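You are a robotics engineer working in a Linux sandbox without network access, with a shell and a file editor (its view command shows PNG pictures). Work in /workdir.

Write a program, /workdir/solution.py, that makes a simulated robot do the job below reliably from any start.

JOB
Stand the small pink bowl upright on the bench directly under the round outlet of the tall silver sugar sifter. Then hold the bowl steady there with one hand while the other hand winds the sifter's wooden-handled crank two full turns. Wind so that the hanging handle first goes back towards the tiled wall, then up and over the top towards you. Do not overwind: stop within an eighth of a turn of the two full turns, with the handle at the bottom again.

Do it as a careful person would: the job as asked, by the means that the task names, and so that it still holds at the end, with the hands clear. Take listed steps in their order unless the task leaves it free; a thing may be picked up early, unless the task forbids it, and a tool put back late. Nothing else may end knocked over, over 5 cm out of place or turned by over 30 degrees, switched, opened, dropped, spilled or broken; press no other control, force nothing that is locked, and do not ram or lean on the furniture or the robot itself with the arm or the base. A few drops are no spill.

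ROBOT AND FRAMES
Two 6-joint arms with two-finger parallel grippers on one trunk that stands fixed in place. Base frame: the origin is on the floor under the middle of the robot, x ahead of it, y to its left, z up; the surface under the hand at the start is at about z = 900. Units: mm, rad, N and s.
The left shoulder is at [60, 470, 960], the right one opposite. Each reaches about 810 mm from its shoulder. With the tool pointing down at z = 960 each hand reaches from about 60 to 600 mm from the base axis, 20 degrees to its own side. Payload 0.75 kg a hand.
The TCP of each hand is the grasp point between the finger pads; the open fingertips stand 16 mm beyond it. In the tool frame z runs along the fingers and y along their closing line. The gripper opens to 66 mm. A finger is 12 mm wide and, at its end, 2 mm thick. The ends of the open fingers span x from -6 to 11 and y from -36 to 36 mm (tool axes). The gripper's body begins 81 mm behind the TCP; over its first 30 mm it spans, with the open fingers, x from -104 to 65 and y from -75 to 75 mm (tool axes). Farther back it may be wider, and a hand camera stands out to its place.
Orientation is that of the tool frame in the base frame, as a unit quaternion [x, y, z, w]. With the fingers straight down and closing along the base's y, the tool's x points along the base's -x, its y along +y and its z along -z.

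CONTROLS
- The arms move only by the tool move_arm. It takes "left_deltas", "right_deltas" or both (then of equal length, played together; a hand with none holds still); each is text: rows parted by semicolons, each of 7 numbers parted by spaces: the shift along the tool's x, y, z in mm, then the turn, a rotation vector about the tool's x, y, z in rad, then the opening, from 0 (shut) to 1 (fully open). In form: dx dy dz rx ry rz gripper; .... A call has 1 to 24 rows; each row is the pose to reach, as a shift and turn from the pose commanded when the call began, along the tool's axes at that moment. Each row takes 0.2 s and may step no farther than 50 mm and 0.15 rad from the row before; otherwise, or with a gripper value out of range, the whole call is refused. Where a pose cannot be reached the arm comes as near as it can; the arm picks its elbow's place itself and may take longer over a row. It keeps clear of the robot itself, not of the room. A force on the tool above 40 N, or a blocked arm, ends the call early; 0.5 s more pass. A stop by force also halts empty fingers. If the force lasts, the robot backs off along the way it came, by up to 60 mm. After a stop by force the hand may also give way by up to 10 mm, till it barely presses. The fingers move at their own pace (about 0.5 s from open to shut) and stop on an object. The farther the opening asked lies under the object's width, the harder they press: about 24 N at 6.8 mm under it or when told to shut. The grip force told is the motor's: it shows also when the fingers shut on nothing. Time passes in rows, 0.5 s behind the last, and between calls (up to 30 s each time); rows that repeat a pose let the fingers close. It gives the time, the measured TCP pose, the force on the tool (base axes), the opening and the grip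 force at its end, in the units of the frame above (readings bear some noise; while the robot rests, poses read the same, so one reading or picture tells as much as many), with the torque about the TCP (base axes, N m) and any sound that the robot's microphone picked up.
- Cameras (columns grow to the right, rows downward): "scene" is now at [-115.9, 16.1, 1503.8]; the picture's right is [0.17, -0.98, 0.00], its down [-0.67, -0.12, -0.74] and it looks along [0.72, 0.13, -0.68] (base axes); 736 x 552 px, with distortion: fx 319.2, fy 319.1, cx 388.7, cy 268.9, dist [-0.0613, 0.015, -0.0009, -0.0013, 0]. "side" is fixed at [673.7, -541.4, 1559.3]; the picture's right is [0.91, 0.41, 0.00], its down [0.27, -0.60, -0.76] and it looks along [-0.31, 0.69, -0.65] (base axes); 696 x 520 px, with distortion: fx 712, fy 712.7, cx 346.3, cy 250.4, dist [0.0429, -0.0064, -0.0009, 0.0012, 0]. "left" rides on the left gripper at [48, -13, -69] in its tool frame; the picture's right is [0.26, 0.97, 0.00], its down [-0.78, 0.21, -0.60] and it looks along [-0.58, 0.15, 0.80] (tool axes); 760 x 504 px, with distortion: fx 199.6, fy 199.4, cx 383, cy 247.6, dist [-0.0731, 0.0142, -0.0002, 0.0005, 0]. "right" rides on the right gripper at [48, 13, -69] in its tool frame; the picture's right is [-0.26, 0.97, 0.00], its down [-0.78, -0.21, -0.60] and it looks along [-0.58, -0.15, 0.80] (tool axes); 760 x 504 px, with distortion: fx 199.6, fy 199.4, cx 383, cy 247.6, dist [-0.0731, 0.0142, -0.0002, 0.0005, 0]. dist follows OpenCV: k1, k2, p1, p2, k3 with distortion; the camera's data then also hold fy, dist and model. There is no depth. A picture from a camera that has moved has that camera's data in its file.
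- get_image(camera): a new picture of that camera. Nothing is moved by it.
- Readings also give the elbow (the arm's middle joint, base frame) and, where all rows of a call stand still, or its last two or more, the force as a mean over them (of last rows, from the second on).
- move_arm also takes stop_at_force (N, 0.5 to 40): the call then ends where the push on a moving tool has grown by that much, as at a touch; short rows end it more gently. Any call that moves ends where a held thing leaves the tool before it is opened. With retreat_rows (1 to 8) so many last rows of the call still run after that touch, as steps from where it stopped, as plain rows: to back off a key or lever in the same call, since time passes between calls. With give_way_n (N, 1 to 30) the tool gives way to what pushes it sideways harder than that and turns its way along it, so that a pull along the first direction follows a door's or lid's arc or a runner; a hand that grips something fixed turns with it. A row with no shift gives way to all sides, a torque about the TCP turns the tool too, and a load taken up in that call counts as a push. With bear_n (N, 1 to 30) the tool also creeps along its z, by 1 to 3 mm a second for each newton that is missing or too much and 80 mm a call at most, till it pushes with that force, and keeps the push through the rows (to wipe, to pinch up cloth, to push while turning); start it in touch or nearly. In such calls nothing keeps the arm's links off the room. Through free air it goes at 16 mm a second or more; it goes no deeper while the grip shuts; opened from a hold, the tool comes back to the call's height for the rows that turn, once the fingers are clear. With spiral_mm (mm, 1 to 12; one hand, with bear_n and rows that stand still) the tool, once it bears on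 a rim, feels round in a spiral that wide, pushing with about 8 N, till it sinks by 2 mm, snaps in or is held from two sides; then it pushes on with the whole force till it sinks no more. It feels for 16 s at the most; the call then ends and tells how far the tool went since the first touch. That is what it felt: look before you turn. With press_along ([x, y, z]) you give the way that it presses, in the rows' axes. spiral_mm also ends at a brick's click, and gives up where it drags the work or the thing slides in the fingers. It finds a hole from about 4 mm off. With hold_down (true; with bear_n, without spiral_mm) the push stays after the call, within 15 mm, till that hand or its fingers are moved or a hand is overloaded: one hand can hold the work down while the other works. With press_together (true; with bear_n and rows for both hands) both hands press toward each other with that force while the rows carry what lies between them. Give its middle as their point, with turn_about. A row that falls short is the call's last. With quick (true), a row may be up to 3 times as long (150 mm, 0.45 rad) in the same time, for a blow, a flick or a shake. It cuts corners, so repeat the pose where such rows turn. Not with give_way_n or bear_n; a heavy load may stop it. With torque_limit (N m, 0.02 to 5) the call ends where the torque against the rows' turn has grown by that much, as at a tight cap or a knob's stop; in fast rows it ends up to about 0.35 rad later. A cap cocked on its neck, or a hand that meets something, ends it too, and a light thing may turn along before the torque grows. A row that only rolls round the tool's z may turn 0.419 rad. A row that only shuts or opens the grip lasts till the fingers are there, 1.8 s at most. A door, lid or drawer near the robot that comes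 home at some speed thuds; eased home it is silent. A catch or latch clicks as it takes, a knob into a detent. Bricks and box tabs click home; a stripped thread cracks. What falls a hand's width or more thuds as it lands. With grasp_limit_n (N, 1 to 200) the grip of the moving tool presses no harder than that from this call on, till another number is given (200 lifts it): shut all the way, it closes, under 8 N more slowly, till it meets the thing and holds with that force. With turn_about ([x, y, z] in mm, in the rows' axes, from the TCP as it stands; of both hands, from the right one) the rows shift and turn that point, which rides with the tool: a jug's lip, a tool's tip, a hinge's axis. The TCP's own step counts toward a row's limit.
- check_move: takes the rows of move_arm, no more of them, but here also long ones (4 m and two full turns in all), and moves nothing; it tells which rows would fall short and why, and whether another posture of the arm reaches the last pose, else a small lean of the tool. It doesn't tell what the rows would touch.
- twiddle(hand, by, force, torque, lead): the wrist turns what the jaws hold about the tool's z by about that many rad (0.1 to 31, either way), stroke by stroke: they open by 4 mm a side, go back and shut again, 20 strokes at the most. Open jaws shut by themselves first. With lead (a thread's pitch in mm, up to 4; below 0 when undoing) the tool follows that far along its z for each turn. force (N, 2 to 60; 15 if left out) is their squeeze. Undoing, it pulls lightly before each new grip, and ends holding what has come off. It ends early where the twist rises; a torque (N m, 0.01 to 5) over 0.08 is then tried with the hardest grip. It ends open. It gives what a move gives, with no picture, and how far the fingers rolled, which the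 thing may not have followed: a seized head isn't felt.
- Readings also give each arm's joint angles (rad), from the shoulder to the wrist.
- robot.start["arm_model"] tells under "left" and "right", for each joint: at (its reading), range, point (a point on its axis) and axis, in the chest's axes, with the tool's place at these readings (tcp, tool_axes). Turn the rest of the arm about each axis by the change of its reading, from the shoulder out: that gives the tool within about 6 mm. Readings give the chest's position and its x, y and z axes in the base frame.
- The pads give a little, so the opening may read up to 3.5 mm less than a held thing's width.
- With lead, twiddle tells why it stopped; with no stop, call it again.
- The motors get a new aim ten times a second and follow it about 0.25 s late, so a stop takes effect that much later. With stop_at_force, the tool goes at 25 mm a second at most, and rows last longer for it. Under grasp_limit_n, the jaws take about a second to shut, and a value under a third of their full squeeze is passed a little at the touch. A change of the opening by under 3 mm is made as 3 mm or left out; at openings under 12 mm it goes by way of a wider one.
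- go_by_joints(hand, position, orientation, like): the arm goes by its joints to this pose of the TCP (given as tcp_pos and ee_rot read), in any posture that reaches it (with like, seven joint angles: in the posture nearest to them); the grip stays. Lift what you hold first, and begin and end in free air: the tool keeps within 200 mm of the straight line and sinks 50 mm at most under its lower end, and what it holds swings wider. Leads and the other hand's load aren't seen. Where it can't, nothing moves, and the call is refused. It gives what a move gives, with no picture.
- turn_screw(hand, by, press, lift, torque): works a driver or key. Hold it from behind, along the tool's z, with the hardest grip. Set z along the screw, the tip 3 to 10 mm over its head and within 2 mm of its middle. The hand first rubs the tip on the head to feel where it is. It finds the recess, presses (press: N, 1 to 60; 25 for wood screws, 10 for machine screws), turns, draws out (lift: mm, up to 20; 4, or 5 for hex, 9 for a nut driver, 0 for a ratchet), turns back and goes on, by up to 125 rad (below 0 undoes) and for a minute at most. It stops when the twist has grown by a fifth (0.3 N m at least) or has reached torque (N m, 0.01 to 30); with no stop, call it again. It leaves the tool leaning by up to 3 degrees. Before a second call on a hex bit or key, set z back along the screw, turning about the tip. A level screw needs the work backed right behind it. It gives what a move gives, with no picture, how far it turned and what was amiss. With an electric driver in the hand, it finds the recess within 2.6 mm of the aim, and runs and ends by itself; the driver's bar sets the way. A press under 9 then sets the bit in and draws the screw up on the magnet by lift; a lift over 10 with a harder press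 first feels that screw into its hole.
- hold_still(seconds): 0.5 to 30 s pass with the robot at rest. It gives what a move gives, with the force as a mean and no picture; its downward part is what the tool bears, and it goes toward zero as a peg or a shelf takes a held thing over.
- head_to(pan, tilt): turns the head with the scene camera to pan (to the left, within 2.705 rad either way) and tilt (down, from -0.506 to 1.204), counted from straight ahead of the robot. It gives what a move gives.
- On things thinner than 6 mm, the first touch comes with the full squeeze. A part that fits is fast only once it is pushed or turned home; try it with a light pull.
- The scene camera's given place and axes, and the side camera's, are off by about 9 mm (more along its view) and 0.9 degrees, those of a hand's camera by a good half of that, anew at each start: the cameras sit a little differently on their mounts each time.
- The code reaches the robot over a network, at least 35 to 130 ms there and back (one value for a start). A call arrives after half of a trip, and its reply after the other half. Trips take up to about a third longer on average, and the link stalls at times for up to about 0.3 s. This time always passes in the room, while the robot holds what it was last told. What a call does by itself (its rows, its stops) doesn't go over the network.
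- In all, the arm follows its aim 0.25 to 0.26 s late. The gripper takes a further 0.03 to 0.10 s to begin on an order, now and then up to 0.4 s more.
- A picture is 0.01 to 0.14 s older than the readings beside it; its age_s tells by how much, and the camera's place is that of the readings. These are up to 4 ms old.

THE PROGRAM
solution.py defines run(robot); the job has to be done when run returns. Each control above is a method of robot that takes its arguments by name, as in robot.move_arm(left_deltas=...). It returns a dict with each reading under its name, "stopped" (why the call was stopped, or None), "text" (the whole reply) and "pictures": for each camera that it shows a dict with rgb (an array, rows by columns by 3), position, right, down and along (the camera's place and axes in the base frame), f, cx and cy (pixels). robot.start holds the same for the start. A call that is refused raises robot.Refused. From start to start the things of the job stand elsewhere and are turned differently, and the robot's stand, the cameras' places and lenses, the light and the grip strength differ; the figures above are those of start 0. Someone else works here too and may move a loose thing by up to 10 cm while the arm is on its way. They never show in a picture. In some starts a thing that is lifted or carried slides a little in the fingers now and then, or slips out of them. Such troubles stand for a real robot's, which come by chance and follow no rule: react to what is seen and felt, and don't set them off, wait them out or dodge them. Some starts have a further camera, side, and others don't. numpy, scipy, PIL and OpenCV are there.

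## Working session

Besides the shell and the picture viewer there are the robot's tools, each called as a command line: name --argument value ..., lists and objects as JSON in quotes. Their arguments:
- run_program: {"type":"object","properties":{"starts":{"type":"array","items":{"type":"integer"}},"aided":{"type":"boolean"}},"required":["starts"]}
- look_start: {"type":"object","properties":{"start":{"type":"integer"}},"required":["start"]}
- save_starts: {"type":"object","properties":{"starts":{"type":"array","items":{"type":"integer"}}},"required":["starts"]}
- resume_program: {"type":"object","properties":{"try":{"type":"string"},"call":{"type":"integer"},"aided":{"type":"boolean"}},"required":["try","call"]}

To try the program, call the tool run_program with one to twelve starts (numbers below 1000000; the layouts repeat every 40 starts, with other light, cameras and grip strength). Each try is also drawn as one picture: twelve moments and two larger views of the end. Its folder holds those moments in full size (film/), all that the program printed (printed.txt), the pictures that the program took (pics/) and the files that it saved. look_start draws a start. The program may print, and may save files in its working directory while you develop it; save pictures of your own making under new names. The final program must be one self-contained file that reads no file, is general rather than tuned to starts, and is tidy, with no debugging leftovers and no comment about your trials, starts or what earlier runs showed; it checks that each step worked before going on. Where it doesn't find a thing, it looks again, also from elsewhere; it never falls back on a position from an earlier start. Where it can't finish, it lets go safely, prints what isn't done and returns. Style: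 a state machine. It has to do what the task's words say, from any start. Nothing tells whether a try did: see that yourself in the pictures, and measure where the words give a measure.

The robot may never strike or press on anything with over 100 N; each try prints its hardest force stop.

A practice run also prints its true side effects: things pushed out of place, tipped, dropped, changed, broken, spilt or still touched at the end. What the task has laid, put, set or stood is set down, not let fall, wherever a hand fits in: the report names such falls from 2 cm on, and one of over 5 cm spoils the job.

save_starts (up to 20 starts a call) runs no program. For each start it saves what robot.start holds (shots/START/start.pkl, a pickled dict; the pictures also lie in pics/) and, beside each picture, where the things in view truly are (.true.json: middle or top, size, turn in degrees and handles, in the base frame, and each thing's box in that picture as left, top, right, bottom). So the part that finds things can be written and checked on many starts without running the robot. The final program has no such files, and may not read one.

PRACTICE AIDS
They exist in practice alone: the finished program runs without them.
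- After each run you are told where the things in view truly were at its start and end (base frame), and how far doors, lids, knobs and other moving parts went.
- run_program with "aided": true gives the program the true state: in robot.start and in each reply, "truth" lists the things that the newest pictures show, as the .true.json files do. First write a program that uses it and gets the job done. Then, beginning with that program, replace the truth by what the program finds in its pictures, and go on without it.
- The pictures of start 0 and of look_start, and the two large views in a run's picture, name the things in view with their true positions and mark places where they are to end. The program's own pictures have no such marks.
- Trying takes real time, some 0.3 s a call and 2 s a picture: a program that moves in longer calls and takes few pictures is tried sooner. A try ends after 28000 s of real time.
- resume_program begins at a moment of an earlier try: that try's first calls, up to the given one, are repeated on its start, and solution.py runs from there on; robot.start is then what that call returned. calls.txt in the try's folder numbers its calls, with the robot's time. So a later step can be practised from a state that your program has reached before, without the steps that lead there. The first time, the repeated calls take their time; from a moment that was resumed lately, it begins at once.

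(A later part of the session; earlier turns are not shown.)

```bash
cd /workdir && ls dev && wc -l dev/*.py && cat dev/job.py
```

```text
bowl.py
build.py
calls.py
cmd.py
core.py
crop.py
e1.py
e2.py
e3.py
e4.py
e5.py
e6.py
fingers.pkl
fitw.py
flips.py
hub.py
id1.py
id2.py
job.py
kin.py
lag.py
lg.py
lib0.py
m1.png
m2.png
mont.py
off.py
ov.py
radial.py
replay.py
see.py
shape.py
spy.py
st.py
stops.py
stroke.py
summ.py
tile.py
tri.py
vis.py
werr.py
wind0.py
wind1.py
x1.py
    55 dev/bowl.py
    19 dev/build.py
     7 dev/calls.py
    26 dev/cmd.py
   267 dev/core.py
    21 dev/crop.py
    24 dev/e1.py
    26 dev/e2.py
    22 dev/e3.py
    60 dev/e4.py
    16 dev/e5.py
    38 dev/e6.py
    31 dev/fitw.py
    14 dev/flips.py
    19 dev/hub.py
    12 dev/id1.py
    22 dev/id2.py
   435 dev/job.py
    23 dev/kin.py
    26 dev/lag.py
     5 dev/lg.py
    77 dev/lib0.py
    10 dev/mont.py
    25 dev/off.py
    12 dev/ov.py
    13 dev/radial.py
    20 dev/replay.py
   332 dev/see.py
    68 dev/shape.py
    70 dev/spy.py
    11 dev/st.py
    12 dev/stops.py
   127 dev/stroke.py
    11 dev/summ.py
     8 dev/tile.py
    29 dev/tri.py
    46 dev/vis.py
    11 dev/werr.py
    19 dev/wind0.py
    69 dev/wind1.py
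    32 dev/x1.py
  2170 total


class Job:
    """The job as a state machine: each state is a method that returns the next one."""

    READY = np.array([0.64, -0.49, 1.96, -0.1, 1.06, -2.8])
    REST = np.array([0.37, -0.3, 2.43, -0.28, -0.6, 1.79])
    GAZES = [(0.08, 0.65), (-0.15, 0.75), (0.3, 0.75)]
    GATE = np.array([-125.0, -20.0, 0.0])
    DIPS = (36, 39, 42, 45)
    LIFT = 12.0
    TURNS = 720.0
    DRIVE = 4.5
    CAGE = 31.0

    def __init__(self, robot):
        self.rig = Rig(robot)
        self.left, self.right = self.rig.left, self.rig.right
        self.left_eye, self.right_eye = Eye(self.left), Eye(self.right)
        self.hand, self.eye = self.left, self.left_eye
        self.bowl = self.hold = self.stroke = self.gripping = self.problem = None
        self.dip, self.homing, self.resting = 60, False, False
        self.angle, self.laps, self.phase, self.stalls = 0.0, 0.0, 0.0, 0

    def run(self):
        state, visits = self.survey, {}
        while state:
            stage = (state, self.angle // 90)
            visits[stage] = visits.get(stage, 0) + 1
            if visits[stage] > (20 if state in (self.wind, self.turn_hub) else 9):
                state = self.give_up("no success in the step " + state.__name__)
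            note_state(self, state)  #dbg
            try:
                state = state()
            except self.rig.robot.Refused as refusal:
                state = None if state == self.let_go else self.give_up("a move was refused: %s" % refusal)
        if self.problem:
            print("Not done: %s. The crank has gone %.0f of %.0f degrees." % (self.problem, self.angle, self.TURNS))

    def give_up(self, problem):
        self.problem = problem
        return self.let_go

    def overviews(self):
        for pan, tilt in self.GAZES:
            self.rig.call("head_to", pan=pan, tilt=tilt)
            yield View(self.rig.call("get_image", camera="scene")["pictures"]["scene"])

    def see_bowl(self, view, spots, least=0.22):
        """Look for the bowl at these spots and note where it is."""
        foot, axes, clearness, pink = search_bowl(view, spots)
        note_bowl(self, view, foot, axes, clearness, pink)  #dbg
        if clearness < least or pink < 0.35:
            return False
        self.bowl = foot + (axes[:, 2] - UP) * BOWL_HEIGHT
        return True

    def watch(self, reach):
        """Take a picture with the hand at the bowl. Returns how far it is from where it was thought, or None."""
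        view, before = self.eye.look(), self.bowl
        self.eye.sight(self.angle, 1)
        spots = bench_grid((-reach, reach), (-reach, reach), reach / 30) + before - BENCH * UP
        return np.linalg.norm(self.bowl - before) if self.see_bowl(view, spots) else None

    def look_out(self):
        """Take a picture of the sifter and the bench before it, with the hand well above them."""
        place = self.eye.spot + [-240, 90 * np.sign(self.hand.shoulder[1]), 140]
        self.hand.settle(*rim_pose(self.hand, place, 25), 10, 30)
        view = self.eye.look()
        self.eye.sight(self.angle, 1)
        return view

    @property
    def miss(self):
        """The level shift that would bring the bowl right under the outlet."""
        return (self.eye.seen - self.bowl) * [1, 1, 0]

    def survey(self):
        """Take the hands out of the head's view, find the sifter and choose the hand that carries the bowl."""
        self.left.swing(self.READY)
        self.right.swing(self.REST)
        for view in self.overviews():
            spot, clearness = search_sifter(view)
            print("scene sifter", spot, clearness)  #dbg
            if clearness > 0.3:
                left_can, right_can = (choose_dip(arm, [spot], spot, self.DIPS, 8) for arm in (self.left, self.right))
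                if right_can and not left_can:
                    self.hand, self.eye = self.right, self.right_eye
                self.eye.expect(spot, 11)
                return self.find_bowl
        return self.give_up("the sifter was not found")

    def find_bowl(self):
        """Look for the bowl with the head, then at it and the sifter with the hand."""
        self.hand.swing(self.READY)
        spot = self.eye.spot
        spots = bench_grid((spot[0] - 420, spot[0] + 60), (spot[1] - 280, spot[1] + 320), 5.0)
        found = any(self.see_bowl(view, spots) for view in self.overviews())
        return self.take_bowl if self.see_bowl(self.look_out(), spots, 0.3) or found else self.find_bowl

    def take_bowl(self):
        """Come down on the rim in stages, looking again at each, and pinch it."""
        arm, spot = self.hand, self.eye.spot
        offset = (self.bowl - spot)[:2]
        along = np.clip(offset @ self.GATE[:2] / (self.GATE @ self.GATE), 0, 1)
        self.homing = np.linalg.norm(offset - along * self.GATE[:2]) < 25
        if self.homing:
            self.dip = choose_dip(arm, np.linspace(self.bowl, spot, 4), spot, self.DIPS, 8)
        else:
            self.dip = choose_dip(arm, np.linspace(self.bowl, spot + self.GATE, 4), spot, range(35, 61, 5), 20)
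        print("dip", self.dip, "homing", self.homing)  #dbg
        if self.dip is None:
            return self.give_up("the bowl or its place is out of reach")
        arm.opening = 30
        for back, reach in ((100, 150), (42, 120), (0, 60)):
            position, frame = rim_pose(arm, self.bowl, self.dip)
            if not arm.settle(position - back * frame[:, 2], frame, 2 + back / 20, 10 + back / 5):
                return self.back_off
            moved = self.watch(reach)
            if moved is None:
                return self.back_off
            if moved > 12 + 0.2 * back:
                self.withdraw()
                return self.take_bowl
        position, frame = rim_pose(arm, self.bowl, self.dip)
        if np.linalg.norm(position - arm.position) > 2.5:
            arm.settle(position, frame, 1.5)
        arm.grip(0, 20)
        return self.carry_bowl if arm.gap < 12 else self.back_off

    def withdraw(self):
        """Open the hand at the bowl and draw it off the rim."""
        arm = self.hand
        if arm.opening == 0:
            arm.grip(30)
        position, frame = arm.position, arm.frame
        if position[2] > BENCH + BOWL_HEIGHT + 45:
            return
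        if self.resting:
            arm.swing(arm.goal - [0, 0, 0, 0, 0.15, 0])
            arm.swing(rest_posture(arm, self.eye.spot, away=1))
        else:
            arm.line(position - 60 * frame[:, 2], frame, 12)
            arm.go(arm.goal)

    def retire(self):
        """Take the withdrawn hand well away from the bowl and the sifter."""
        arm = self.hand
        if self.resting:
            arm.swing(rest_posture(arm, self.eye.spot, away=2))
        else:
            arm.line(arm.position + [-70, 30 * np.sign(arm.shoulder[1]), 55], arm.frame)

    def back_off(self):
        """After a mishap: get clear of the bowl and look for it anew."""
        self.withdraw()
        if self.watch(150) is not None:
            return self.take_bowl
        self.retire()
        return self.find_bowl

    def carry_bowl(self):
        """Carry the bowl just above the bench, to the gate before the sifter or from there under the outlet."""
        arm, shift = self.hand, self.LIFT * UP
        for _ in range(10):
            place = arm.position + shift
            if not arm.settle(place, rim_pose(arm, self.bowl + shift, self.dip)[1], 3, 12):
                return self.back_off
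            self.bowl = self.bowl + shift
            moved = self.watch(30)
            if moved is None or moved > 15:
                break
            rest = self.miss + (0 if self.homing else self.GATE)
            if np.linalg.norm(rest) < (3 if self.homing else 10):
                break
            shift = rest * min(1, 80 / np.linalg.norm(rest)) + (place - arm.position) * UP
        drop = np.clip(self.bowl[2] - self.eye.seen[2], self.LIFT - 8, self.LIFT + 6)
        if not arm.settle(arm.position - (drop - 1) * UP, arm.forward(arm.goal)[1], 2, 4):
            return self.back_off
        self.bowl = self.bowl - drop * UP
        return self.check_bowl

    def check_bowl(self):
        """Let the bowl stand by itself and see where it is."""
        self.hand.grip(30)
        if self.watch(40) is None:
            return self.back_off
        print("miss", self.miss)  #dbg
        if np.linalg.norm(self.miss) < 14:
            return self.hold_bowl
        self.withdraw()
        return self.take_bowl

    def hold_bowl(self):
        """Pinch the rim of the standing bowl lightly, and slide it the last bit of the way."""
        arm = self.hand
        arm.grip(0, 10)
        for nudges in range(4):
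            moved, self.hold = self.watch(30), arm.gap
            print("miss", self.miss)  #dbg
            if moved is None or moved > 15 or not 1 < self.hold < 14:
                break
            if np.linalg.norm(self.miss) < 5 + 2 * nudges:
                return self.face_crank if arm is self.left else self.change_hands
            arm.settle(arm.position + self.miss, arm.forward(arm.goal)[1], 2, 4)
            self.bowl = self.bowl + self.miss
        return self.back_off

    def change_hands(self):
        """The right hand has stood the bowl beyond the left one's pinch: make way, and stretch the left arm."""
        self.withdraw()
        self.retire()
        self.right.swing(self.READY)
        if np.linalg.norm((self.bowl - self.left.shoulder)[:2]) > self.left.reach + BOWL_RADIUS:
            return self.give_up("the left hand doesn't reach the bowl under the outlet")
        self.right.swing(self.REST)
        self.left_eye.expect(self.eye.spot, 7)
        self.hand, self.eye, self.resting = self.left, self.left_eye, True
        self.left.opening = 30
        self.look_out()
        self.retire()
        self.left.swing(rest_posture(self.left, self.eye.spot, away=1))
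        return self.rest_on_bowl

    def rest_on_bowl(self):
        """Lower the left fingertips on to the near rim until they sink no more."""
        arm, heights = self.left, []
        self.withdraw()
        if self.watch(40) is not None and np.linalg.norm(self.miss) < 16:
            arm.level()
            arm.swing(rest_posture(arm, self.bowl, lift=24))
            arm.park(-0.3)
            for _ in range(30):
                arm.go(arm.goal + [0, 0, 0, 0, 0.012, 0])
                heights.append(arm.position[2] - self.bowl[2] - RESTING_HEIGHT)
                print("   height %.1f" % heights[-1], self.rig.now["left_force"], _true('small bowl','centre'), _true('small bowl','tilt'))  #dbg
                if heights[-1] < -12:
                    break
                if heights[-1] < 10 and len(heights) > 2 and heights[-3] - heights[-1] < 1.8:
                    self.hold = arm.position[2]
                    return self.face_crank
            self.withdraw()
        self.retire()
        arm.swing(self.READY)
        if self.stroke:
            self.right.swing(self.REST)
        self.hand, self.eye, self.resting, self.stroke = self.right, self.right_eye, False, None
        return self.find_bowl

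    def holding(self):
        return abs((self.left.position[2] if self.resting else self.left.gap) - self.hold) < 3

    def face_crank(self):
        """Bring the open right hand to the plane beside the handle's end, and get its bearings."""
        arm, eye = self.right, self.right_eye
        if self.stroke is None:
            eye.expect(self.left_eye.spot, 7)
            self.stroke = Stroke(arm, eye.spot)
            arm.grip(50)
            arm.swing(self.stroke.posture(self.phase, 1.2))
            eye.look()
            eye.sight(self.angle, 2)
        return self.find_crank

    def see_crank(self, guess, reach=24):
        """Take a picture with the right hand and note the crank's angle, if it shows near the guess."""
        eye, angles = self.right_eye, guess + np.arange(-reach, reach + 1)
        eye.look()
        scores = eye.crank_scores(angles)
        for _ in range(3):
            first = angles[scores.argmax()]
            if not eye.sight(first, 4):
                note_crank(self, None)  #dbg
                return False
            scores = eye.crank_scores(angles)
            if abs(angles[scores.argmax()] - first) < 7:
                break
        self.stroke = Stroke(self.right, eye.spot, self.stroke.elbow)
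        note_crank(self, angles[scores.argmax()])  #dbg
        if scores.max() < 0.28:
            return False
        self.angle = angles[scores.argmax()]
        return True

    def circle_to(self, phase):
        """Move the right hand round beside the handle's end."""
        for self.phase in np.linspace(self.phase, phase, int(abs(phase - self.phase) / 40) + 2)[1:]:
            self.right.swing(self.stroke.posture(self.phase, 1))

    def find_crank(self):
        """From beside the handle's end: see how far the crank has gone, from other places if need be."""
        for phase in (None, self.angle - self.laps, 30, -60):
            if phase is not None:
                self.circle_to(phase)
            if self.see_crank(self.angle, 30 if phase is None else 150):
                break
        else:
            return self.give_up("the crank was not found")
        if self.angle > self.TURNS - 15:
            return self.let_go
        print("overlap %.1f" % self.stroke.overlap)  #dbg
        if self.stroke.beyond and self.stroke.spare(self.stroke.spot + AXLE + HUB_END * LEFT) < 8:
            return self.give_up("the far side of the crank's circle is out of reach, and so is its hub")
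        if self.angle - self.laps > self.stroke.TOP - 20:
            for q in self.stroke.flip(self.phase, 1):
                self.right.swing(q)
            self.laps, self.phase = self.laps + 360, self.phase - 360
        if not self.holding():
            return self.rest_on_bowl if self.resting else self.check_bowl
        return self.turn_hub if self.too_far() else self.take_handle

    def too_far(self):
        """Whether the handle is at or in the part of its circle that the fingertips don't reach."""
        ahead, beyond = self.angle - self.laps - self.stroke.far, self.stroke.beyond
        return beyond > 0 and -beyond - 32 < ahead < beyond + 4 - 2 * self.stalls

    def take_handle(self):
        """Slide the open right hand on to the handle from its end."""
        arm = self.right
        if abs(self.angle - self.laps - self.phase) > 15:
            self.circle_to(self.angle - self.laps)
        self.stroke, self.phase = Stroke(arm, self.right_eye.spot), self.angle - self.laps
        arm.swing(self.stroke.posture(self.phase, 0.8))
        arm.level()
        if not self.see_crank(self.angle, 12):
            return self.find_crank
        self.phase, self.gripping, self.stalls = self.angle - self.laps, "handle", 0
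        if not all(arm.go(self.stroke.posture(self.phase, aside)) for aside in (0.4, 0)):
            return self.leave_crank
        return self.wind

    def pinch_handle(self):
        self.right.grip(0, 10)
        return 14 < self.right.gap < 28

    def drive(self, phase):
        """Push the handle on to this phase. False if the hand was stopped."""
        arm, self.phase = self.right, phase
        if phase > 0:
            arm.park(0.35)
        q = self.stroke.lifting(phase, arm.goal[1] if phase > 0 else 0)
        went = arm.go(q, self.DRIVE * self.stroke.push(q, phase))
        if arm.way[1] == 1:
            arm.learn()
        return went

    def wind(self):
        """One step round. The handle rides loosely between the fingers where a pad can push it, else pinched."""
        arm, stroke = self.right, self.stroke
        end = min(stroke.TOP, self.TURNS + 6 - self.laps)
        if stroke.beyond and self.phase < stroke.far:
            end = min(end, stroke.far - stroke.beyond - 8)
        if self.phase > end - 3 or not self.holding():
            return self.leave_crank
        stride = 20 if stroke.overlap < 15 and 45 < self.phase < 150 else 33
        phases = np.linspace(self.phase, end, 2 * int((end - self.phase) / stride) + 3)[1:3]
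        loose = all(abs(stroke.share(stroke.posture(a), a)) > (0.62 if a < -60 else 0.74) for a in phases)
        if not loose and self.phase + self.laps - self.angle > 5 and self.phase < end - 15:
            return self.reseat
        if loose and arm.opening != self.CAGE:
            arm.grip(self.CAGE)
        if not loose and arm.opening and not self.pinch_handle():
            return self.leave_crank
        went = all(self.drive(phase) for phase in phases)
        reached = stroke.angle_of(arm.position, self.phase) + self.laps
        if not self.see_crank(reached - 3):
            if not self.pinch_handle():
                return self.leave_crank
            self.angle = reached
        note_wind(self)  #dbg
        apart = np.linalg.norm(np.cross(LEFT, self.stroke.point(self.angle - self.laps) - arm.position))
        return self.wind if went and apart < 24 else self.leave_crank

    def reseat(self):
        """A pinched handle rolls deeper into the hand as it turns: take it anew, near the fingertips."""
        self.phase = self.angle - self.laps - 3
        self.right.grip(self.CAGE + 5)
        return self.wind if self.right.go(self.stroke.posture(self.phase)) else self.leave_crank

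    def turn_hub(self):
        """One stroke with the crank pinched by its hub, while the handle passes out of reach."""
        arm, stroke, before = self.right, self.stroke, self.angle
        depth = np.interp(before - self.laps - stroke.far, [-10, 10], [3, 1]) + (0, -1.5, 3, -3)[self.stalls % 4]
        if not self.gripping:
            self.circle_to(20)
            arm.swing(stroke.at_hub(-18, 1))
        self.gripping = "hub"
        went = arm.swing(stroke.at_hub(-24, 0.25)) and arm.go(stroke.at_hub(-18, 0.18))
        arm.level()
        went = went and arm.go(stroke.at_hub(-18, 0, depth)) and arm.grip(0, 200) and 16 < arm.gap < 30
        print("   hub gap %.1f force %.0f" % (arm.gap, self.rig.now["right_gripper_force"]))  #dbg
        went = went and all(arm.go(stroke.at_hub(tilt, 0, depth)) for tilt in (-9, 1, 11, 20))
        arm.grip(56)
        arm.swing(stroke.at_hub(20 if went else -18, 0.25))
        arm.swing(stroke.at_hub(0, 0.6))
        if not self.see_crank(before + 15, 35):
            return self.leave_crank
        self.stalls = self.stalls + 1 if self.angle - before < 3 else 0
        if self.stalls > 8:
            return self.give_up("the handle is out of reach, and the hub slips in the fingers")
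        return self.turn_hub if self.too_far() and self.holding() else self.leave_crank

    def slide_off(self):
        arm = self.right
        arm.grip(50)
        if self.gripping == "hub":
            path = [self.stroke.at_hub(-18, 1)]
        else:
            self.phase = self.stroke.angle_of(arm.position, self.phase)
            path = [self.stroke.posture(self.phase, aside) for aside in (0.15, 0.5)]
        for q in path + [self.stroke.posture(self.phase, 1)]:
            arm.swing(q)
        self.gripping = None

    def leave_crank(self):
        """Open the right hand and slide it off along the crank's axis."""
        self.slide_off()
        return self.find_crank

    def let_go(self):
        """Take both hands clear, and see that the bowl stands where it should."""
        if self.gripping:
            self.slide_off()
        if self.stroke:
            self.right.swing(self.right.goal - [0.2, 0, 0, 0, 0, 0])
        self.withdraw()
        if not self.problem and (self.watch(40) is None or np.linalg.norm(self.miss) > 20):
            self.problem = "the bowl has not stayed under the outlet"
        self.retire()


def run(robot):
    robot = spy = Spy(robot)  #dbg
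    Job(robot).run()
    spy.save()  #dbg
```

```bash
cd /workdir && cat dev/core.py
```

```text
import cv2
import numpy as np
from scipy.spatial import ConvexHull
from scipy.spatial.transform import Rotation

UP = np.array([0.0, 0.0, 1.0])
LEFT = np.array([0.0, 1.0, 0.0])
FULL_GAP = 66.0
FINGERTIP = 15.0
BENCH = 900.0


def unit(v):
    return np.asarray(v, float) / np.linalg.norm(v)


def turn(rotvec):
    return cv2.Rodrigues(np.asarray(rotvec, float))[0]


def rotvec(matrix):
    return Rotation.from_matrix(matrix).as_rotvec()


def tool_frame(along, closing):
    """Tool axes as columns, for fingers that point `along` and shut on `closing`."""
    z = unit(along)
    y = unit(closing - z * (closing @ z))
    return np.column_stack([np.cross(y, z), y, z])


def heading(azimuth, dip=0.0):
    """Unit vector at an azimuth, dipping below the level (degrees)."""
    a, d = np.radians([azimuth, dip])
    return np.array([np.cos(a) * np.cos(d), np.sin(a) * np.cos(d), -np.sin(d)])


class Arm:
    """One arm: kinematics, and moves that allow for its sag and friction."""

    JOINTS = [0, 1, 3, 4, 5, 6]
    # Per joint: yield (rad / N m), sag (rad / N m of weight), friction (rad, rad / N m).
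    YIELD = 1 / np.array([180.0, 208.0, 370.0, 60.0, 87.0, 30.0])
    SAG = np.array([0, 2.7, 1.3, 0, 5.0, 0]) / 1000
    DRAG = np.array([2.5, 12.0, 9.5, 0, 5.0, 0]) / 1000
    LOAD_DRAG = np.array([0.85, 0.85, 0, 0, 0, 0]) / 1000

    def __init__(self, rig, side):
        self.rig, self.side = rig, side
        model, chest = rig.robot.start["arm_model"][side], np.array(rig.now["chest position"])
        self.home = np.array(model["at"])[self.JOINTS]
        self.limits = np.array(model["range"])[self.JOINTS]
        self.points = np.array(model["point"])[self.JOINTS] + chest
        self.axes = np.array([unit(model["axis"][j]) for j in self.JOINTS])
        self.tcp = np.array(model["tcp"]) + chest
        self.tool = Rotation.from_matrix(np.array(model["tool_axes"]).T).as_matrix()
        self.shoulder = self.points[1]
        upper, fore = self.points[2] - self.points[1], self.points[4] - self.points[2]
        self.wrist_reach = np.linalg.norm(upper) + np.linalg.norm(fore)
        self.hand_length = np.linalg.norm(self.tcp - self.points[4])
        self.reach = self.wrist_reach + self.hand_length
        self.straight = self.home[2] - np.arccos(unit(upper) @ unit(fore))
        self.offsets, self.bias = np.zeros(6), 0.0
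        self.opening = min(self.gap, FULL_GAP)
        self.resync()

    @property
    def reading(self):
        return (np.array(self.rig.now[self.side + "_tcp_pos"]),
                Rotation.from_quat(self.rig.now[self.side + "_ee_rot"]).as_matrix())

    @property
    def position(self):
        return self.truly(*self.reading)[0]

    @property
    def frame(self):
        return self.truly(*self.reading)[1]

    @property
    def angles(self):
        return np.array(self.rig.now[self.side + "_joint angles"])[self.JOINTS]

    @property
    def gap(self):
        return self.rig.now[self.side + "_finger_gap"]

    def truly(self, position, axes):
        """Where a thing on the hand is, allowing for the joints' offsets, given where it is read to be."""
        read, true = self.forward(self.angles - self.offsets), self.forward(self.angles)
        lean = true[1] @ read[1].T
        return true[0] + lean @ (position - read[0]), lean @ axes

    def resync(self):
        """Take the measured pose as the commanded one, as the robot does after a stop."""
        self.sent = self.reading
        self.goal = self.angles
        self.way = np.zeros(6)
        self.trim = np.zeros(3)

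    def forward(self, q):
        """TCP, tool axes, Jacobian and joint places when the joints read q."""
        r, t, points, axes = np.eye(3), np.zeros(3), [], []
        for point, axis, angle in zip(self.points, self.axes, q + self.offsets - self.home):
            points.append(r @ point + t)
            axes.append(r @ axis)
            step = turn(axes[-1] * angle)
            r, t = step @ r, step @ (t - points[-1]) + points[-1]
        tcp, points, axes = r @ self.tcp + t, np.array(points), np.array(axes)
        return tcp, r @ self.tool, np.vstack([np.cross(axes, tcp - points).T, axes.T]), points

    def solve(self, position, frame, seed):
        """Elbow-up angles near `seed` for a pose, and by how many mm they miss it."""
        q, weight = np.array(seed, float), np.array([1, 1, 1, 200, 200, 200.0])
        low, high = self.limits[:, 0] + 0.03, self.limits[:, 1] - 0.03
        low[2] = self.straight + 0.04
        for _ in range(50):
            tcp, axes, jacobian, _ = self.forward(q)
            miss = weight * np.r_[position - tcp, rotvec(frame @ axes.T)]
            jacobian = jacobian * weight[:, None]
            step = np.linalg.solve(jacobian.T @ jacobian + 25 * np.eye(6), jacobian.T @ miss)
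            q = np.clip(q + step * min(1.0, 0.3 / (abs(step).max() + 1e-9)), low, high)
            if np.linalg.norm(miss) < 0.05:
                break
        return q, np.linalg.norm(miss)

    def aim(self, q, push=np.zeros(3)):
        """Make q the goal. Returns the angles to command so that the arm rests there, pushing with `push` (N)."""
        moving = abs(q - self.goal) > 5e-4
        self.way, self.goal = np.where(moving, np.sign(q - self.goal), self.way), q
        if moving[1] != moving[2]:
            self.way[1:3] = np.where(moving[1:3], 1, 0.5) * self.way[1 if moving[1] else 2]
        tcp, _, jacobian, points = self.forward(q)
        weight = np.zeros(6)
        for last, kg, place in ((1, 0.8, (points[1] + points[2]) / 2),
                                (2, 1.1, (points[2] + points[4]) / 2),
                                (4, 1.1, 0.6 * points[4] + 0.4 * tcp)):
            torque = (np.cross(place - points, UP * kg * 9.81e-3) * jacobian[3:].T).sum(1)
            weight[:last + 1] += torque[:last + 1]
        work = jacobian[:3].T @ push / 1000
        drag = self.DRAG + self.LOAD_DRAG * abs(weight + work)
        lead = self.SAG * weight + self.YIELD * work + self.way * drag + self.bias * np.eye(6)[1]
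        return np.clip(q + lead, *self.limits.T)

    def pose(self, angles):
        """The pose that the robot reads at these angles."""
        return self.forward(angles - self.offsets)[:2]

    @property
    def too_high(self):
        """By how much the shoulder has to go down to bring the outstretched hand to its goal."""
        return (self.goal - self.angles)[1:3] @ [1, 0.5]

    def learn(self, part=0.35):
        """Allow for a part of what the outstretched arm sags by."""
        self.bias = np.clip(self.bias + part * self.too_high, -0.03, 0.02)

    def level(self):
        """In free air: correct the shoulder until the outstretched hand is at the height of its goal."""
        for _ in range(3):
            if abs(self.too_high) > 0.005:
                self.way[1] = np.sign(self.too_high)
                self.learn(0.8)
                self.go(self.goal)

    def park(self, way):
        """Leave the shoulder where it is, held by its friction: from about to rise (-1) to about to sink (1)."""
        self.goal = np.r_[self.goal[0], self.angles[1], self.goal[2:]]
        self.way[1:3] = way

    def go(self, q, push=np.zeros(3)):
        """Go to the angles q by the joints, which settles the elbow even at full stretch. False if stopped."""
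        angles = self.aim(q, push)
        pose = self.pose(angles)
        try:
            reply = self.rig.call("go_by_joints", hand=self.side, position=pose[0].tolist(),
                                  orientation=Rotation.from_matrix(pose[1]).as_quat().tolist(),
                                  like=np.insert(angles, 2, 0).tolist())
        except self.rig.robot.Refused as refusal:
            print("   REFUSED go", refusal)  #dbg
            return self.send([pose])
        self.sent = pose
        note_go(self, angles)  #dbg
        if reply["stopped"]:
            self.resync()
        return not reply["stopped"]

    def swing(self, q):
        """Go a long way by the joints, with a second try after a stop.

        Near full stretch, shoulder and elbow turning against each other read as a great force,
        so there they take turns, the one that lifts first.
        """
        self.trim = np.zeros(3)
        for _ in range(2):
            change, path = q - self.goal, [self.goal]
            for step in np.linspace(self.goal, q, int(max(abs(change[2]) / 0.25, abs(change).max() / 0.6)) + 2)[1:]:
                if change[1] * change[2] < -1e-3 and min(step[2], path[-1][2]) < 0.85:
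                    path.append(np.where(np.arange(6) == (1 if change[1] > 0 else 2), path[-1], step))
                path.append(step)
            if all(self.go(step) for step in path[1:]):
                return True
        return False

    def row(self, pose):
        position, frame = self.sent
        values = [*(frame.T @ (pose[0] - position)), *rotvec(frame.T @ pose[1]), self.opening / FULL_GAP]
        return " ".join("%.4f" % v for v in values)

    def send(self, poses, **options):
        """Command these poses, one a row. False if the robot stopped on the way."""
        rows, last = [], self.sent
        for pose in poses:
            shift, spin = pose[0] - last[0], rotvec(last[1].T @ pose[1])
            parts = int(max(np.linalg.norm(shift) / 48, np.linalg.norm(spin) / 0.145)) + 1
            rows += [(last[0] + shift * k / parts, last[1] @ turn(spin * k / parts))
                     for k in range(1, parts + 1)]
            last = pose
        for first in range(0, len(rows), 24):
            batch = rows[first:first + 24]
            text = "; ".join(self.row(pose) for pose in batch)
            reply = self.rig.call("move_arm", **{self.side + "_deltas": text}, **options)
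            self.sent = batch[-1]
            if reply["stopped"]:
                self.resync()
                return False
        return True

    def line(self, position, frame, stride=20.0):
        """Move the TCP straight to a pose."""
        start, axes = self.forward(self.goal)[:2]
        shift, spin = position + self.trim - start, rotvec(axes.T @ frame)
        steps, poses = int(max(np.linalg.norm(shift) / stride, np.linalg.norm(spin) / 0.1)) + 1, []
        for part in np.arange(1, steps + 1) / steps:
            q, _ = self.solve(start + shift * part, axes @ turn(spin * part), self.goal)
            poses.append(self.pose(self.aim(q)))
        return self.send(poses)

    def settle(self, position, frame, within=2.0, stride=20.0):
        """Move straight to a pose and correct until the readings agree with it."""
        for _ in range(4):
            if not self.line(position, frame, stride):
                return False
            miss = position - self.position
            if np.linalg.norm(miss) < within:
                break
            self.trim = np.clip(self.trim + 0.8 * miss, -15, 15)
        return np.linalg.norm(miss) < 3 * within + 4

    def grip(self, gap, force=None):
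        """Open or shut the fingers where the hand is."""
        self.opening = gap
        options = {} if force is None else {"grasp_limit_n": force}
        return self.send([self.sent] * 2, **options)


class Rig:
    """The robot with its newest readings."""

    def __init__(self, robot):
        self.robot, self.now = robot, robot.start
        self.left, self.right = Arm(self, "left"), Arm(self, "right")

    def call(self, name, **arguments):
        reply = getattr(self.robot, name)(**arguments)
        self.now = {**self.now, **reply}
        return reply
```

```bash
cd /workdir && cat dev/bowl.py dev/stroke.py dev/spy.py dev/build.py
```

```text
FLARE = np.radians(7.0)
RESTING_HEIGHT = BOWL_HEIGHT + 13
RIM_POSTURE = [0.6, 0.3, 1.5, -0.4, 0.8, -2.6]
HAND = np.array([[x, y, z] for xs, ys, zs in (((40, 60), (-22, -4), (-62, -82)),
                                              ((0, 22), (-75, -40, 0, 40, 75), (-81,)),
                                              ((30,), (-30, 0, 30), (-130, -190)))
                 for x in xs for y in ys for z in zs], float)


def rim_pose(arm, foot, dip):
    """TCP and tool axes for a pinch on the left side of the rim, with the hand's camera on top."""
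    out = foot - arm.shoulder
    azimuth = np.degrees(np.arctan2(out[1], out[0])) + 16 * np.sign(arm.shoulder[1])
    side, along = heading(azimuth + 90), heading(azimuth, dip)
    closing = UP * np.sin(FLARE) - side * np.cos(FLARE)
    return (foot + side * 38.5 - heading(azimuth) * 2 + UP * (BOWL_HEIGHT - 3),
            tool_frame(along - closing * (along @ closing), closing))


def rest_posture(arm, foot, lift=0.0, away=0.0):
    """Angles that lay the fingertips on the near rim, with the arm stretched.

    The wrist raises them by `lift` mm. With `away` 1 the hand looks on from above and beside, with 2 from farther.
    """
    out = (foot - arm.shoulder) * [1, 1, 0]
    azimuth, short = np.degrees(np.arctan2(out[1], out[0])), max(38, np.linalg.norm(out) - arm.reach + 9)
    q, _ = arm.solve(foot - short * unit(out) + RESTING_HEIGHT * UP,
                     tool_frame(heading(azimuth, 12), heading(azimuth + 90)),
                     [abs(np.radians(azimuth)), 1.1, 0.7, 0, 0.2, 0] - arm.offsets)
    return q + [0.08 * away, -0.135 * min(away, 1), 0, 0, 0.255 * min(away, 1) - lift / arm.hand_length, 0]


def clearance(position, frame, spot):
    """The least distance of the hand from the sifter's drum and hanging crank."""
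    x, y, z = (HAND @ frame.T + position - spot).T
    beside, below = np.hypot(x, y) - np.interp(z, [225, 330], [52, 62]), 166 - z
    drum = np.where((beside > 0) & (below > 0), np.hypot(beside, below), np.maximum(beside, below))
    handle = np.linalg.norm([x, y - np.clip(y, -127, -64), z - 115], axis=0) - 12
    bar = np.linalg.norm([x, y + 60, z - np.clip(z, 115, 200)], axis=0) - 7
    return min(drum.min(), handle.min(), bar.min())


def choose_dip(arm, feet, spot, dips, margin):
    """The steepest dip at which the hand reaches a bowl at all these feet, clear of the sifter."""
    choices = []
    for dip in dips:
        poses = [rim_pose(arm, foot, dip) for foot in feet]
        solved = [arm.solve(*pose, RIM_POSTURE) for pose in poses]
        if all(miss < 1 for _, miss in solved):
            room = min(clearance(position + 10 * UP, frame, spot) for position, frame in poses)
            bend = min(q[2] for q, _ in solved)
            choices.append((min(room - margin, 0) + 20 * min(bend - 0.95, 0), dip))
    return max(choices)[1] if choices else None


class Stroke:
    """Postures that carry the handle round with the elbow parked, so that only the wrist lifts.

    The hand hangs down over the near half of the circle, straightens towards the far point and
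    bends up behind the handle to the top. There it has to let go and bend down again.
    Angles of the crank are in degrees from the bottom, from TOP - 360 to TOP.
    """

    TOP = 192.0
    CLEAR = -180.0

    def __init__(self, arm, spot, elbow=None):
        self.arm, self.spot, self.elbow = arm, spot, elbow
        out = spot + AXLE - arm.shoulder
        self.far = 90 + np.degrees(np.arctan2(out[2], out[0]))
        self.overlap = self.spare(self.circle(self.far, HANDLE_END))
        self.beyond = 0 if self.overlap > -8.5 else sum(
            self.spare(self.circle(self.far + angle, HANDLE_END)) < -4.5 for angle in range(37))
        self.wrists = np.arange(-1.75, 1.75, 0.02)
        low, high = arm.straight + np.interp(self.overlap, [0, 25], [0.16, 0.25]), 1.7
        for _ in range(12 if elbow is None else 0):
            self.elbow = (low + high) / 2
            if max(self.span(w) for w in self.wrists[50:95:2]) > self.distance(self.far):
                low = self.elbow
            else:
                high = self.elbow
        self.spans = np.array([self.span(w) for w in self.wrists])

    def spare(self, point):
        """By how much the fingertips can reach past a point."""
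        return self.arm.reach + FINGERTIP - np.linalg.norm(point - self.arm.shoulder)

    def circle(self, angle, y):
        a = np.radians(angle)
        return self.spot + AXLE + [CRANK_RADIUS * np.sin(a), y, -CRANK_RADIUS * np.cos(a)]

    def point(self, angle, aside=0.0):
        """Where the TCP aims: on the handle, nearer its end where reach is short, or (aside 1) clear of it."""
        y = HANDLE_END + np.interp(angle, [-20, 70], [28, np.clip(0.5 * self.overlap + 4, 3, 22)])
        return self.circle(angle, y + aside * (self.CLEAR - y))

    def distance(self, angle, aside=0.0):
        return np.linalg.norm(self.point(angle, aside) - self.arm.shoulder)

    def bent(self, wrist):
        roll, offsets = 0.4 * np.tanh((wrist / 0.6) ** 3), self.arm.offsets
        return np.array([0.6, 0.6, self.elbow, roll - offsets[3], wrist - offsets[4], 1.57])

    def span(self, wrist):
        return np.linalg.norm(self.arm.forward(self.bent(wrist))[0] - self.arm.shoulder)

    def wrist(self, angle, aside):
        top, distance = self.spans.argmax(), self.distance(angle, aside)
        shortest, longest = self.distance(self.far - 180), self.distance(self.far)
        distance -= (longest - self.spans[top]) * (max(0.0, distance - shortest) / (longest - shortest)) ** 4
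        part = slice(top + 1) if angle > self.far else slice(None, top - 1, -1)
        return np.interp(distance, self.spans[part], self.wrists[part])

    def posture(self, angle, aside=0.0):
        return self.pointed(self.wrist(angle, aside), self.point(angle, aside))

    def lifting(self, angle, shoulder):
        """The posture with the shoulder no higher than it is, for it is too weak to lift the crank."""
        q = self.posture(angle)
        target = self.arm.forward(q)[0]
        for _ in range(6 if q[1] < shoulder else 0):
            q[1] = shoulder
            tcp, axes, jacobian, _ = self.arm.forward(q)
            q[[0, 4]] += np.linalg.solve(axes.T[:2] @ jacobian[:3, [0, 4]], axes.T[:2] @ (target - tcp))
            q[5] += np.arctan(axes[1, 1] / axes[1, 0])
        return q

    def pointed(self, wrist, target):
        """With this wrist bend, the TCP on the line from the shoulder to the target."""
        arm, q, free = self.arm, self.bent(wrist), [0, 1]
        target = arm.shoulder + unit(target - arm.shoulder) * self.span(wrist)
        lowest = arm.limits[1, 1] - 0.04
        for step in range(14):
            if step == 6 and q[1] > lowest:
                q[1], free = lowest, [0, 2, 4]
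            tcp, axes, jacobian, _ = arm.forward(q)
            q[free] += np.linalg.lstsq(jacobian[:3, free], target - tcp, rcond=None)[0]
            q[5] += np.arctan(axes[1, 1] / axes[1, 0])
        return q

    def flip(self, angle, aside):
        """Postures from wrist up to wrist down, in a plane beside the handle's end."""
        target, path = self.point(angle, aside) - self.arm.shoulder, []
        for wrist in np.linspace(self.wrist(angle, aside), self.wrist(angle - 360, aside), 7)[1:]:
            stretch = np.sqrt((self.span(wrist) ** 2 - target[1] ** 2) / (target[0] ** 2 + target[2] ** 2))
            path.append(self.pointed(wrist, self.arm.shoulder + target * [stretch, 1, stretch]))
        return path

    def at_hub(self, tilt, aside=0.0, depth=3.0):
        """The posture with the fingertips on the hub's end, tilted about the axle by `tilt` degrees.

        The wrist bends sideways and sweeps a cone, so that the elbow can stay parked.
        """
        target = self.spot + AXLE + LEFT * (HUB_END + 2.5 + aside * (self.CLEAR - HUB_END))
        q, free = np.array([0.5, 1.0, self.elbow, 1.3, 0.4 + 0.4 * aside, 0.2]), [0, 1, 3, 4, 5]

        def miss(q):
            tcp, axes = self.arm.forward(q)[:2]
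            closing = 200 * axes[:, 1]
            return np.r_[tcp + axes @ [5, 0, FINGERTIP - depth] - target, closing[1],
                         closing @ heading(0, 90 - self.far - tilt)]

        for _ in range(30):
            slopes = np.array([miss(q + 1e-4 * np.eye(6)[j]) - miss(q) for j in free]) / 1e-4
            q[free] -= np.linalg.solve(slopes @ slopes.T + 100 * np.eye(5), slopes @ miss(q))
        return q

    def share(self, q, angle):
        """How squarely a pad faces the way that the handle goes, from -1 to 1."""
        return heading(0, -angle) @ self.arm.forward(q)[1][:, 1]

    def push(self, q, angle):
        """The force, mostly across the pads, that drives the crank with one newton."""
        share = self.share(q, angle)
        return (self.arm.forward(q)[1][:, 1] * share + 0.25 * heading(0, -angle)) / (share * share + 0.25)

    def angle_of(self, position, near):
        """The crank angle, close to `near`, that goes with a place of the TCP."""
        x, _, z = position - self.spot - AXLE
        return near + (np.degrees(np.arctan2(x, -z)) - near + 180) % 360 - 180


import pickle as _pk, os as _os, time as _time
np.set_printoptions(precision=1, suppress=True, linewidth=220)
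VERBOSE=False; TRUE={}; SPY=[None]
class Spy:
    """development only: records every reply"""
    def __init__(s, robot):
        s.r=robot; s.start=robot.start; s.Refused=robot.Refused; s.log=[('start',{}, {k:v for k,v in robot.start.items() if k!='pictures'})]
        SPY[0]=s; TRUE.update(things(robot.start)); s.states={}
    def __getattr__(s, name):
        def f(**k):
            r=getattr(s.r,name)(**k); d={a:b for a,b in r.items() if a!='pictures'}
            d['cams']={c:{a:b for a,b in p.items() if a!='rgb'} for c,p in r.get('pictures',{}).items()}
            s.log.append((name,k,d)); TRUE.update(things(r))
            if r.get('stopped'): print('   STOP call',len(s.log)-1,r['stopped'][:150])
            return r
        return f
    def save(s): _pk.dump(s.log,open('log.pkl','wb')); _pk.dump(s.states,open('states.pkl','wb'))
def things(r):
    return {a['name']:a for a in r.get('truth',[]) or []}
def _n(): return len(SPY[0].log)-1
def _true(name,key): return TRUE.get(name,{}).get(key)
def _paint(view,sets,tag):
    im=np.clip(view.rgb[:,:,::-1]*(200/view.white),0,255).astype(np.uint8)
    f='ov_%03d.jpg'%_n()
    if _os.path.exists(f): im=cv2.imread(f)
    for pts,c in sets:
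        for u,v in view.project(pts.mean(1)): cv2.circle(im,(int(round(u)),int(round(v))),1,c,-1)
    cv2.imwrite(f,im)
def _plain(o): return {k:v for k,v in o.__dict__.items() if k not in ('rig','arm','left','right','left_eye','right_eye','stroke','hand','eye','eyes','view','layers') and not callable(v)}
def note_state(job,state):
    if state.__name__!='wind': print('== %s  call %d t=%.0f'%(state.__name__,_n(),job.rig.now['time_s']))
    import copy
    SPY[0].states[(_n(),state.__name__)]=copy.deepcopy({k:(None if o is None else _plain(o)) for k,o in (('job',job),('left',job.left),('right',job.right),('left_eye',job.left_eye),('right_eye',job.right_eye),('stroke',job.stroke))})
    SPY[0].save()
def note_sifter(eye,seen,lean,angle,clearness,z):
    if clearness==0: return
    S=_true('sugar sifter stand','top'); view=eye.view
    poses=sifter_poses(seen,angle,lean); pts=placed(outline(view,[SIFTER,CRANK],poses),poses); _paint(view,[(pts,(0,255,0))],'s')
    SPY[0].states[(_n(),'sifterview')]=dict(position=view.position,axes=view.axes,prior=eye.spot,found=seen,lean=lean,angle=angle,true=_true('sugar sifter crank','now'))
    eye.note='%s z %s %s clear %.2f n %d spot %s'%(eye.arm.side[0],np.round(z[:3]),np.degrees(z[3:]),clearness,len(pts),np.round(eye.spot if S is None else eye.spot-np.array(S)))
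    if eye.arm.side=='left': print('  %d'%_n(),eye.note)
def note_crank(job,angle):
    eye=job.right_eye
    print('  %d'%_n(),getattr(eye,'note',''),'angle',None if angle is None else '%.0f score %.2f'%(angle,eye.crank_scores([angle])[0]),'(true %s)'%_true('sugar sifter crank','now'))
def note_bowl(job,view,foot,axes,clearness,pink):
    B=_true('small bowl','centre'); poses=[(axes,foot)]; _paint(view,[(placed(outline(view,[BOWL],poses),poses),(255,255,0))],'b')
    c=foot+axes[:,2]*56-28*UP; SPY[0].states[(_n(),'bowlview')]=dict(position=view.position,axes=view.axes,prior=job.bowl,found=c,true=B,tilt=_true('small bowl','tilt'))
    print('  %d bowl %s tilt %.0f clear %.2f pink %.2f | tilt %s err %s | gap %.1f'%(_n(),np.round(c),np.degrees(np.arccos(axes[2,2])),clearness,pink,_true('small bowl','tilt'),None if B is None else np.round(c-np.array(B)),job.left.gap))
def note_go(arm,a):
    if VERBOSE and arm.side=='right' and a[2]<0.9: print('          go %d goal'%_n(),np.round(arm.goal*1000),'err',np.round((arm.angles-arm.goal)*1000),'lead %.0f bias %.0f way %.0f'%(1000*(a-arm.goal)[1],1000*arm.bias,arm.way[1]),'f',np.round(arm.rig.now['right_force']))
def note_wind(job):
    arm=job.right; p=job.stroke.point(job.angle-job.laps); R=arm.frame; loc=R.T@(p-arm.position); ax=R.T@LEFT; k=-loc[0]/ax[0]
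    print('       phase %.0f lag %.0f open %.0f gap %.1f | handle y %.0f side %.1f depth %.1f | f %s q %s'%(job.phase,job.phase+job.laps-job.angle,arm.opening,arm.gap,p[1]-job.stroke.spot[1]+k,loc[1],-(loc[2]+k*ax[2]),np.round(job.rig.now['right_force']),np.round(arm.angles*100)))
def resume(robot, run, call, name):
    """development only: the Job at a moment of an earlier try"""
    log=_pk.load(open('/workdir/runs/%s/log.pkl'%run,'rb'))[:call+1]; now={}
    for n,k,d in log: now.update(d); TRUE.update(things(d))
    now.update({k:v for k,v in robot.start.items() if v is not None and k!='pictures'})
    now['pictures']=_pk.load(open('/workdir/shots/0/start.pkl','rb'))['pictures']; now['arm_model']=log[0][2]['arm_model']
    spy=Spy(robot); spy.start=now; spy.log=list(log); job=Job(spy)
    st=_pk.load(open('/workdir/runs/%s/states.pkl'%run,'rb'))[(call,name)]
    for k,o in (('job',job),('left',job.left),('right',job.right),('left_eye',job.left_eye),('right_eye',job.right_eye)): o.__dict__.update(st[k])
    if st['stroke'] is not None: job.stroke=Stroke(job.right,st['stroke']['spot']); job.stroke.__dict__.update(st['stroke'])
    return spy,job
import builtins as _bi
def print(*a):
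    with open('dev.txt','a') as f: _bi.print(*a,file=f)
    if str(a[0]).startswith('Not done'): _bi.print(*a)
import sys,re
mode=sys.argv[1]
s=''.join(open('/workdir/dev/%s.py'%f).read() for f in ('core','see','bowl','stroke','job'))
if mode=='final':
    s=''.join(l for l in s.splitlines(True) if not l.rstrip().endswith('#dbg'))
else:
    s+=open('/workdir/dev/spy.py').read()
    if mode=='resume':
        run,call,name=sys.argv[2:5]
        s+='''
def run(robot):
    spy,job=resume(robot,%r,%s,%r)
    job.survey=getattr(job,%r)
    job.run(); spy.save()
'''%(run,call,name,sys.argv[5] if len(sys.argv)>5 and not sys.argv[5].endswith('.py') else name)
    for f in sys.argv[2:]:
        if f.endswith('.py'): s+=open(f).read()
compile(s,'solution.py','exec')
open('/workdir/solution.py','w').write(s)
```

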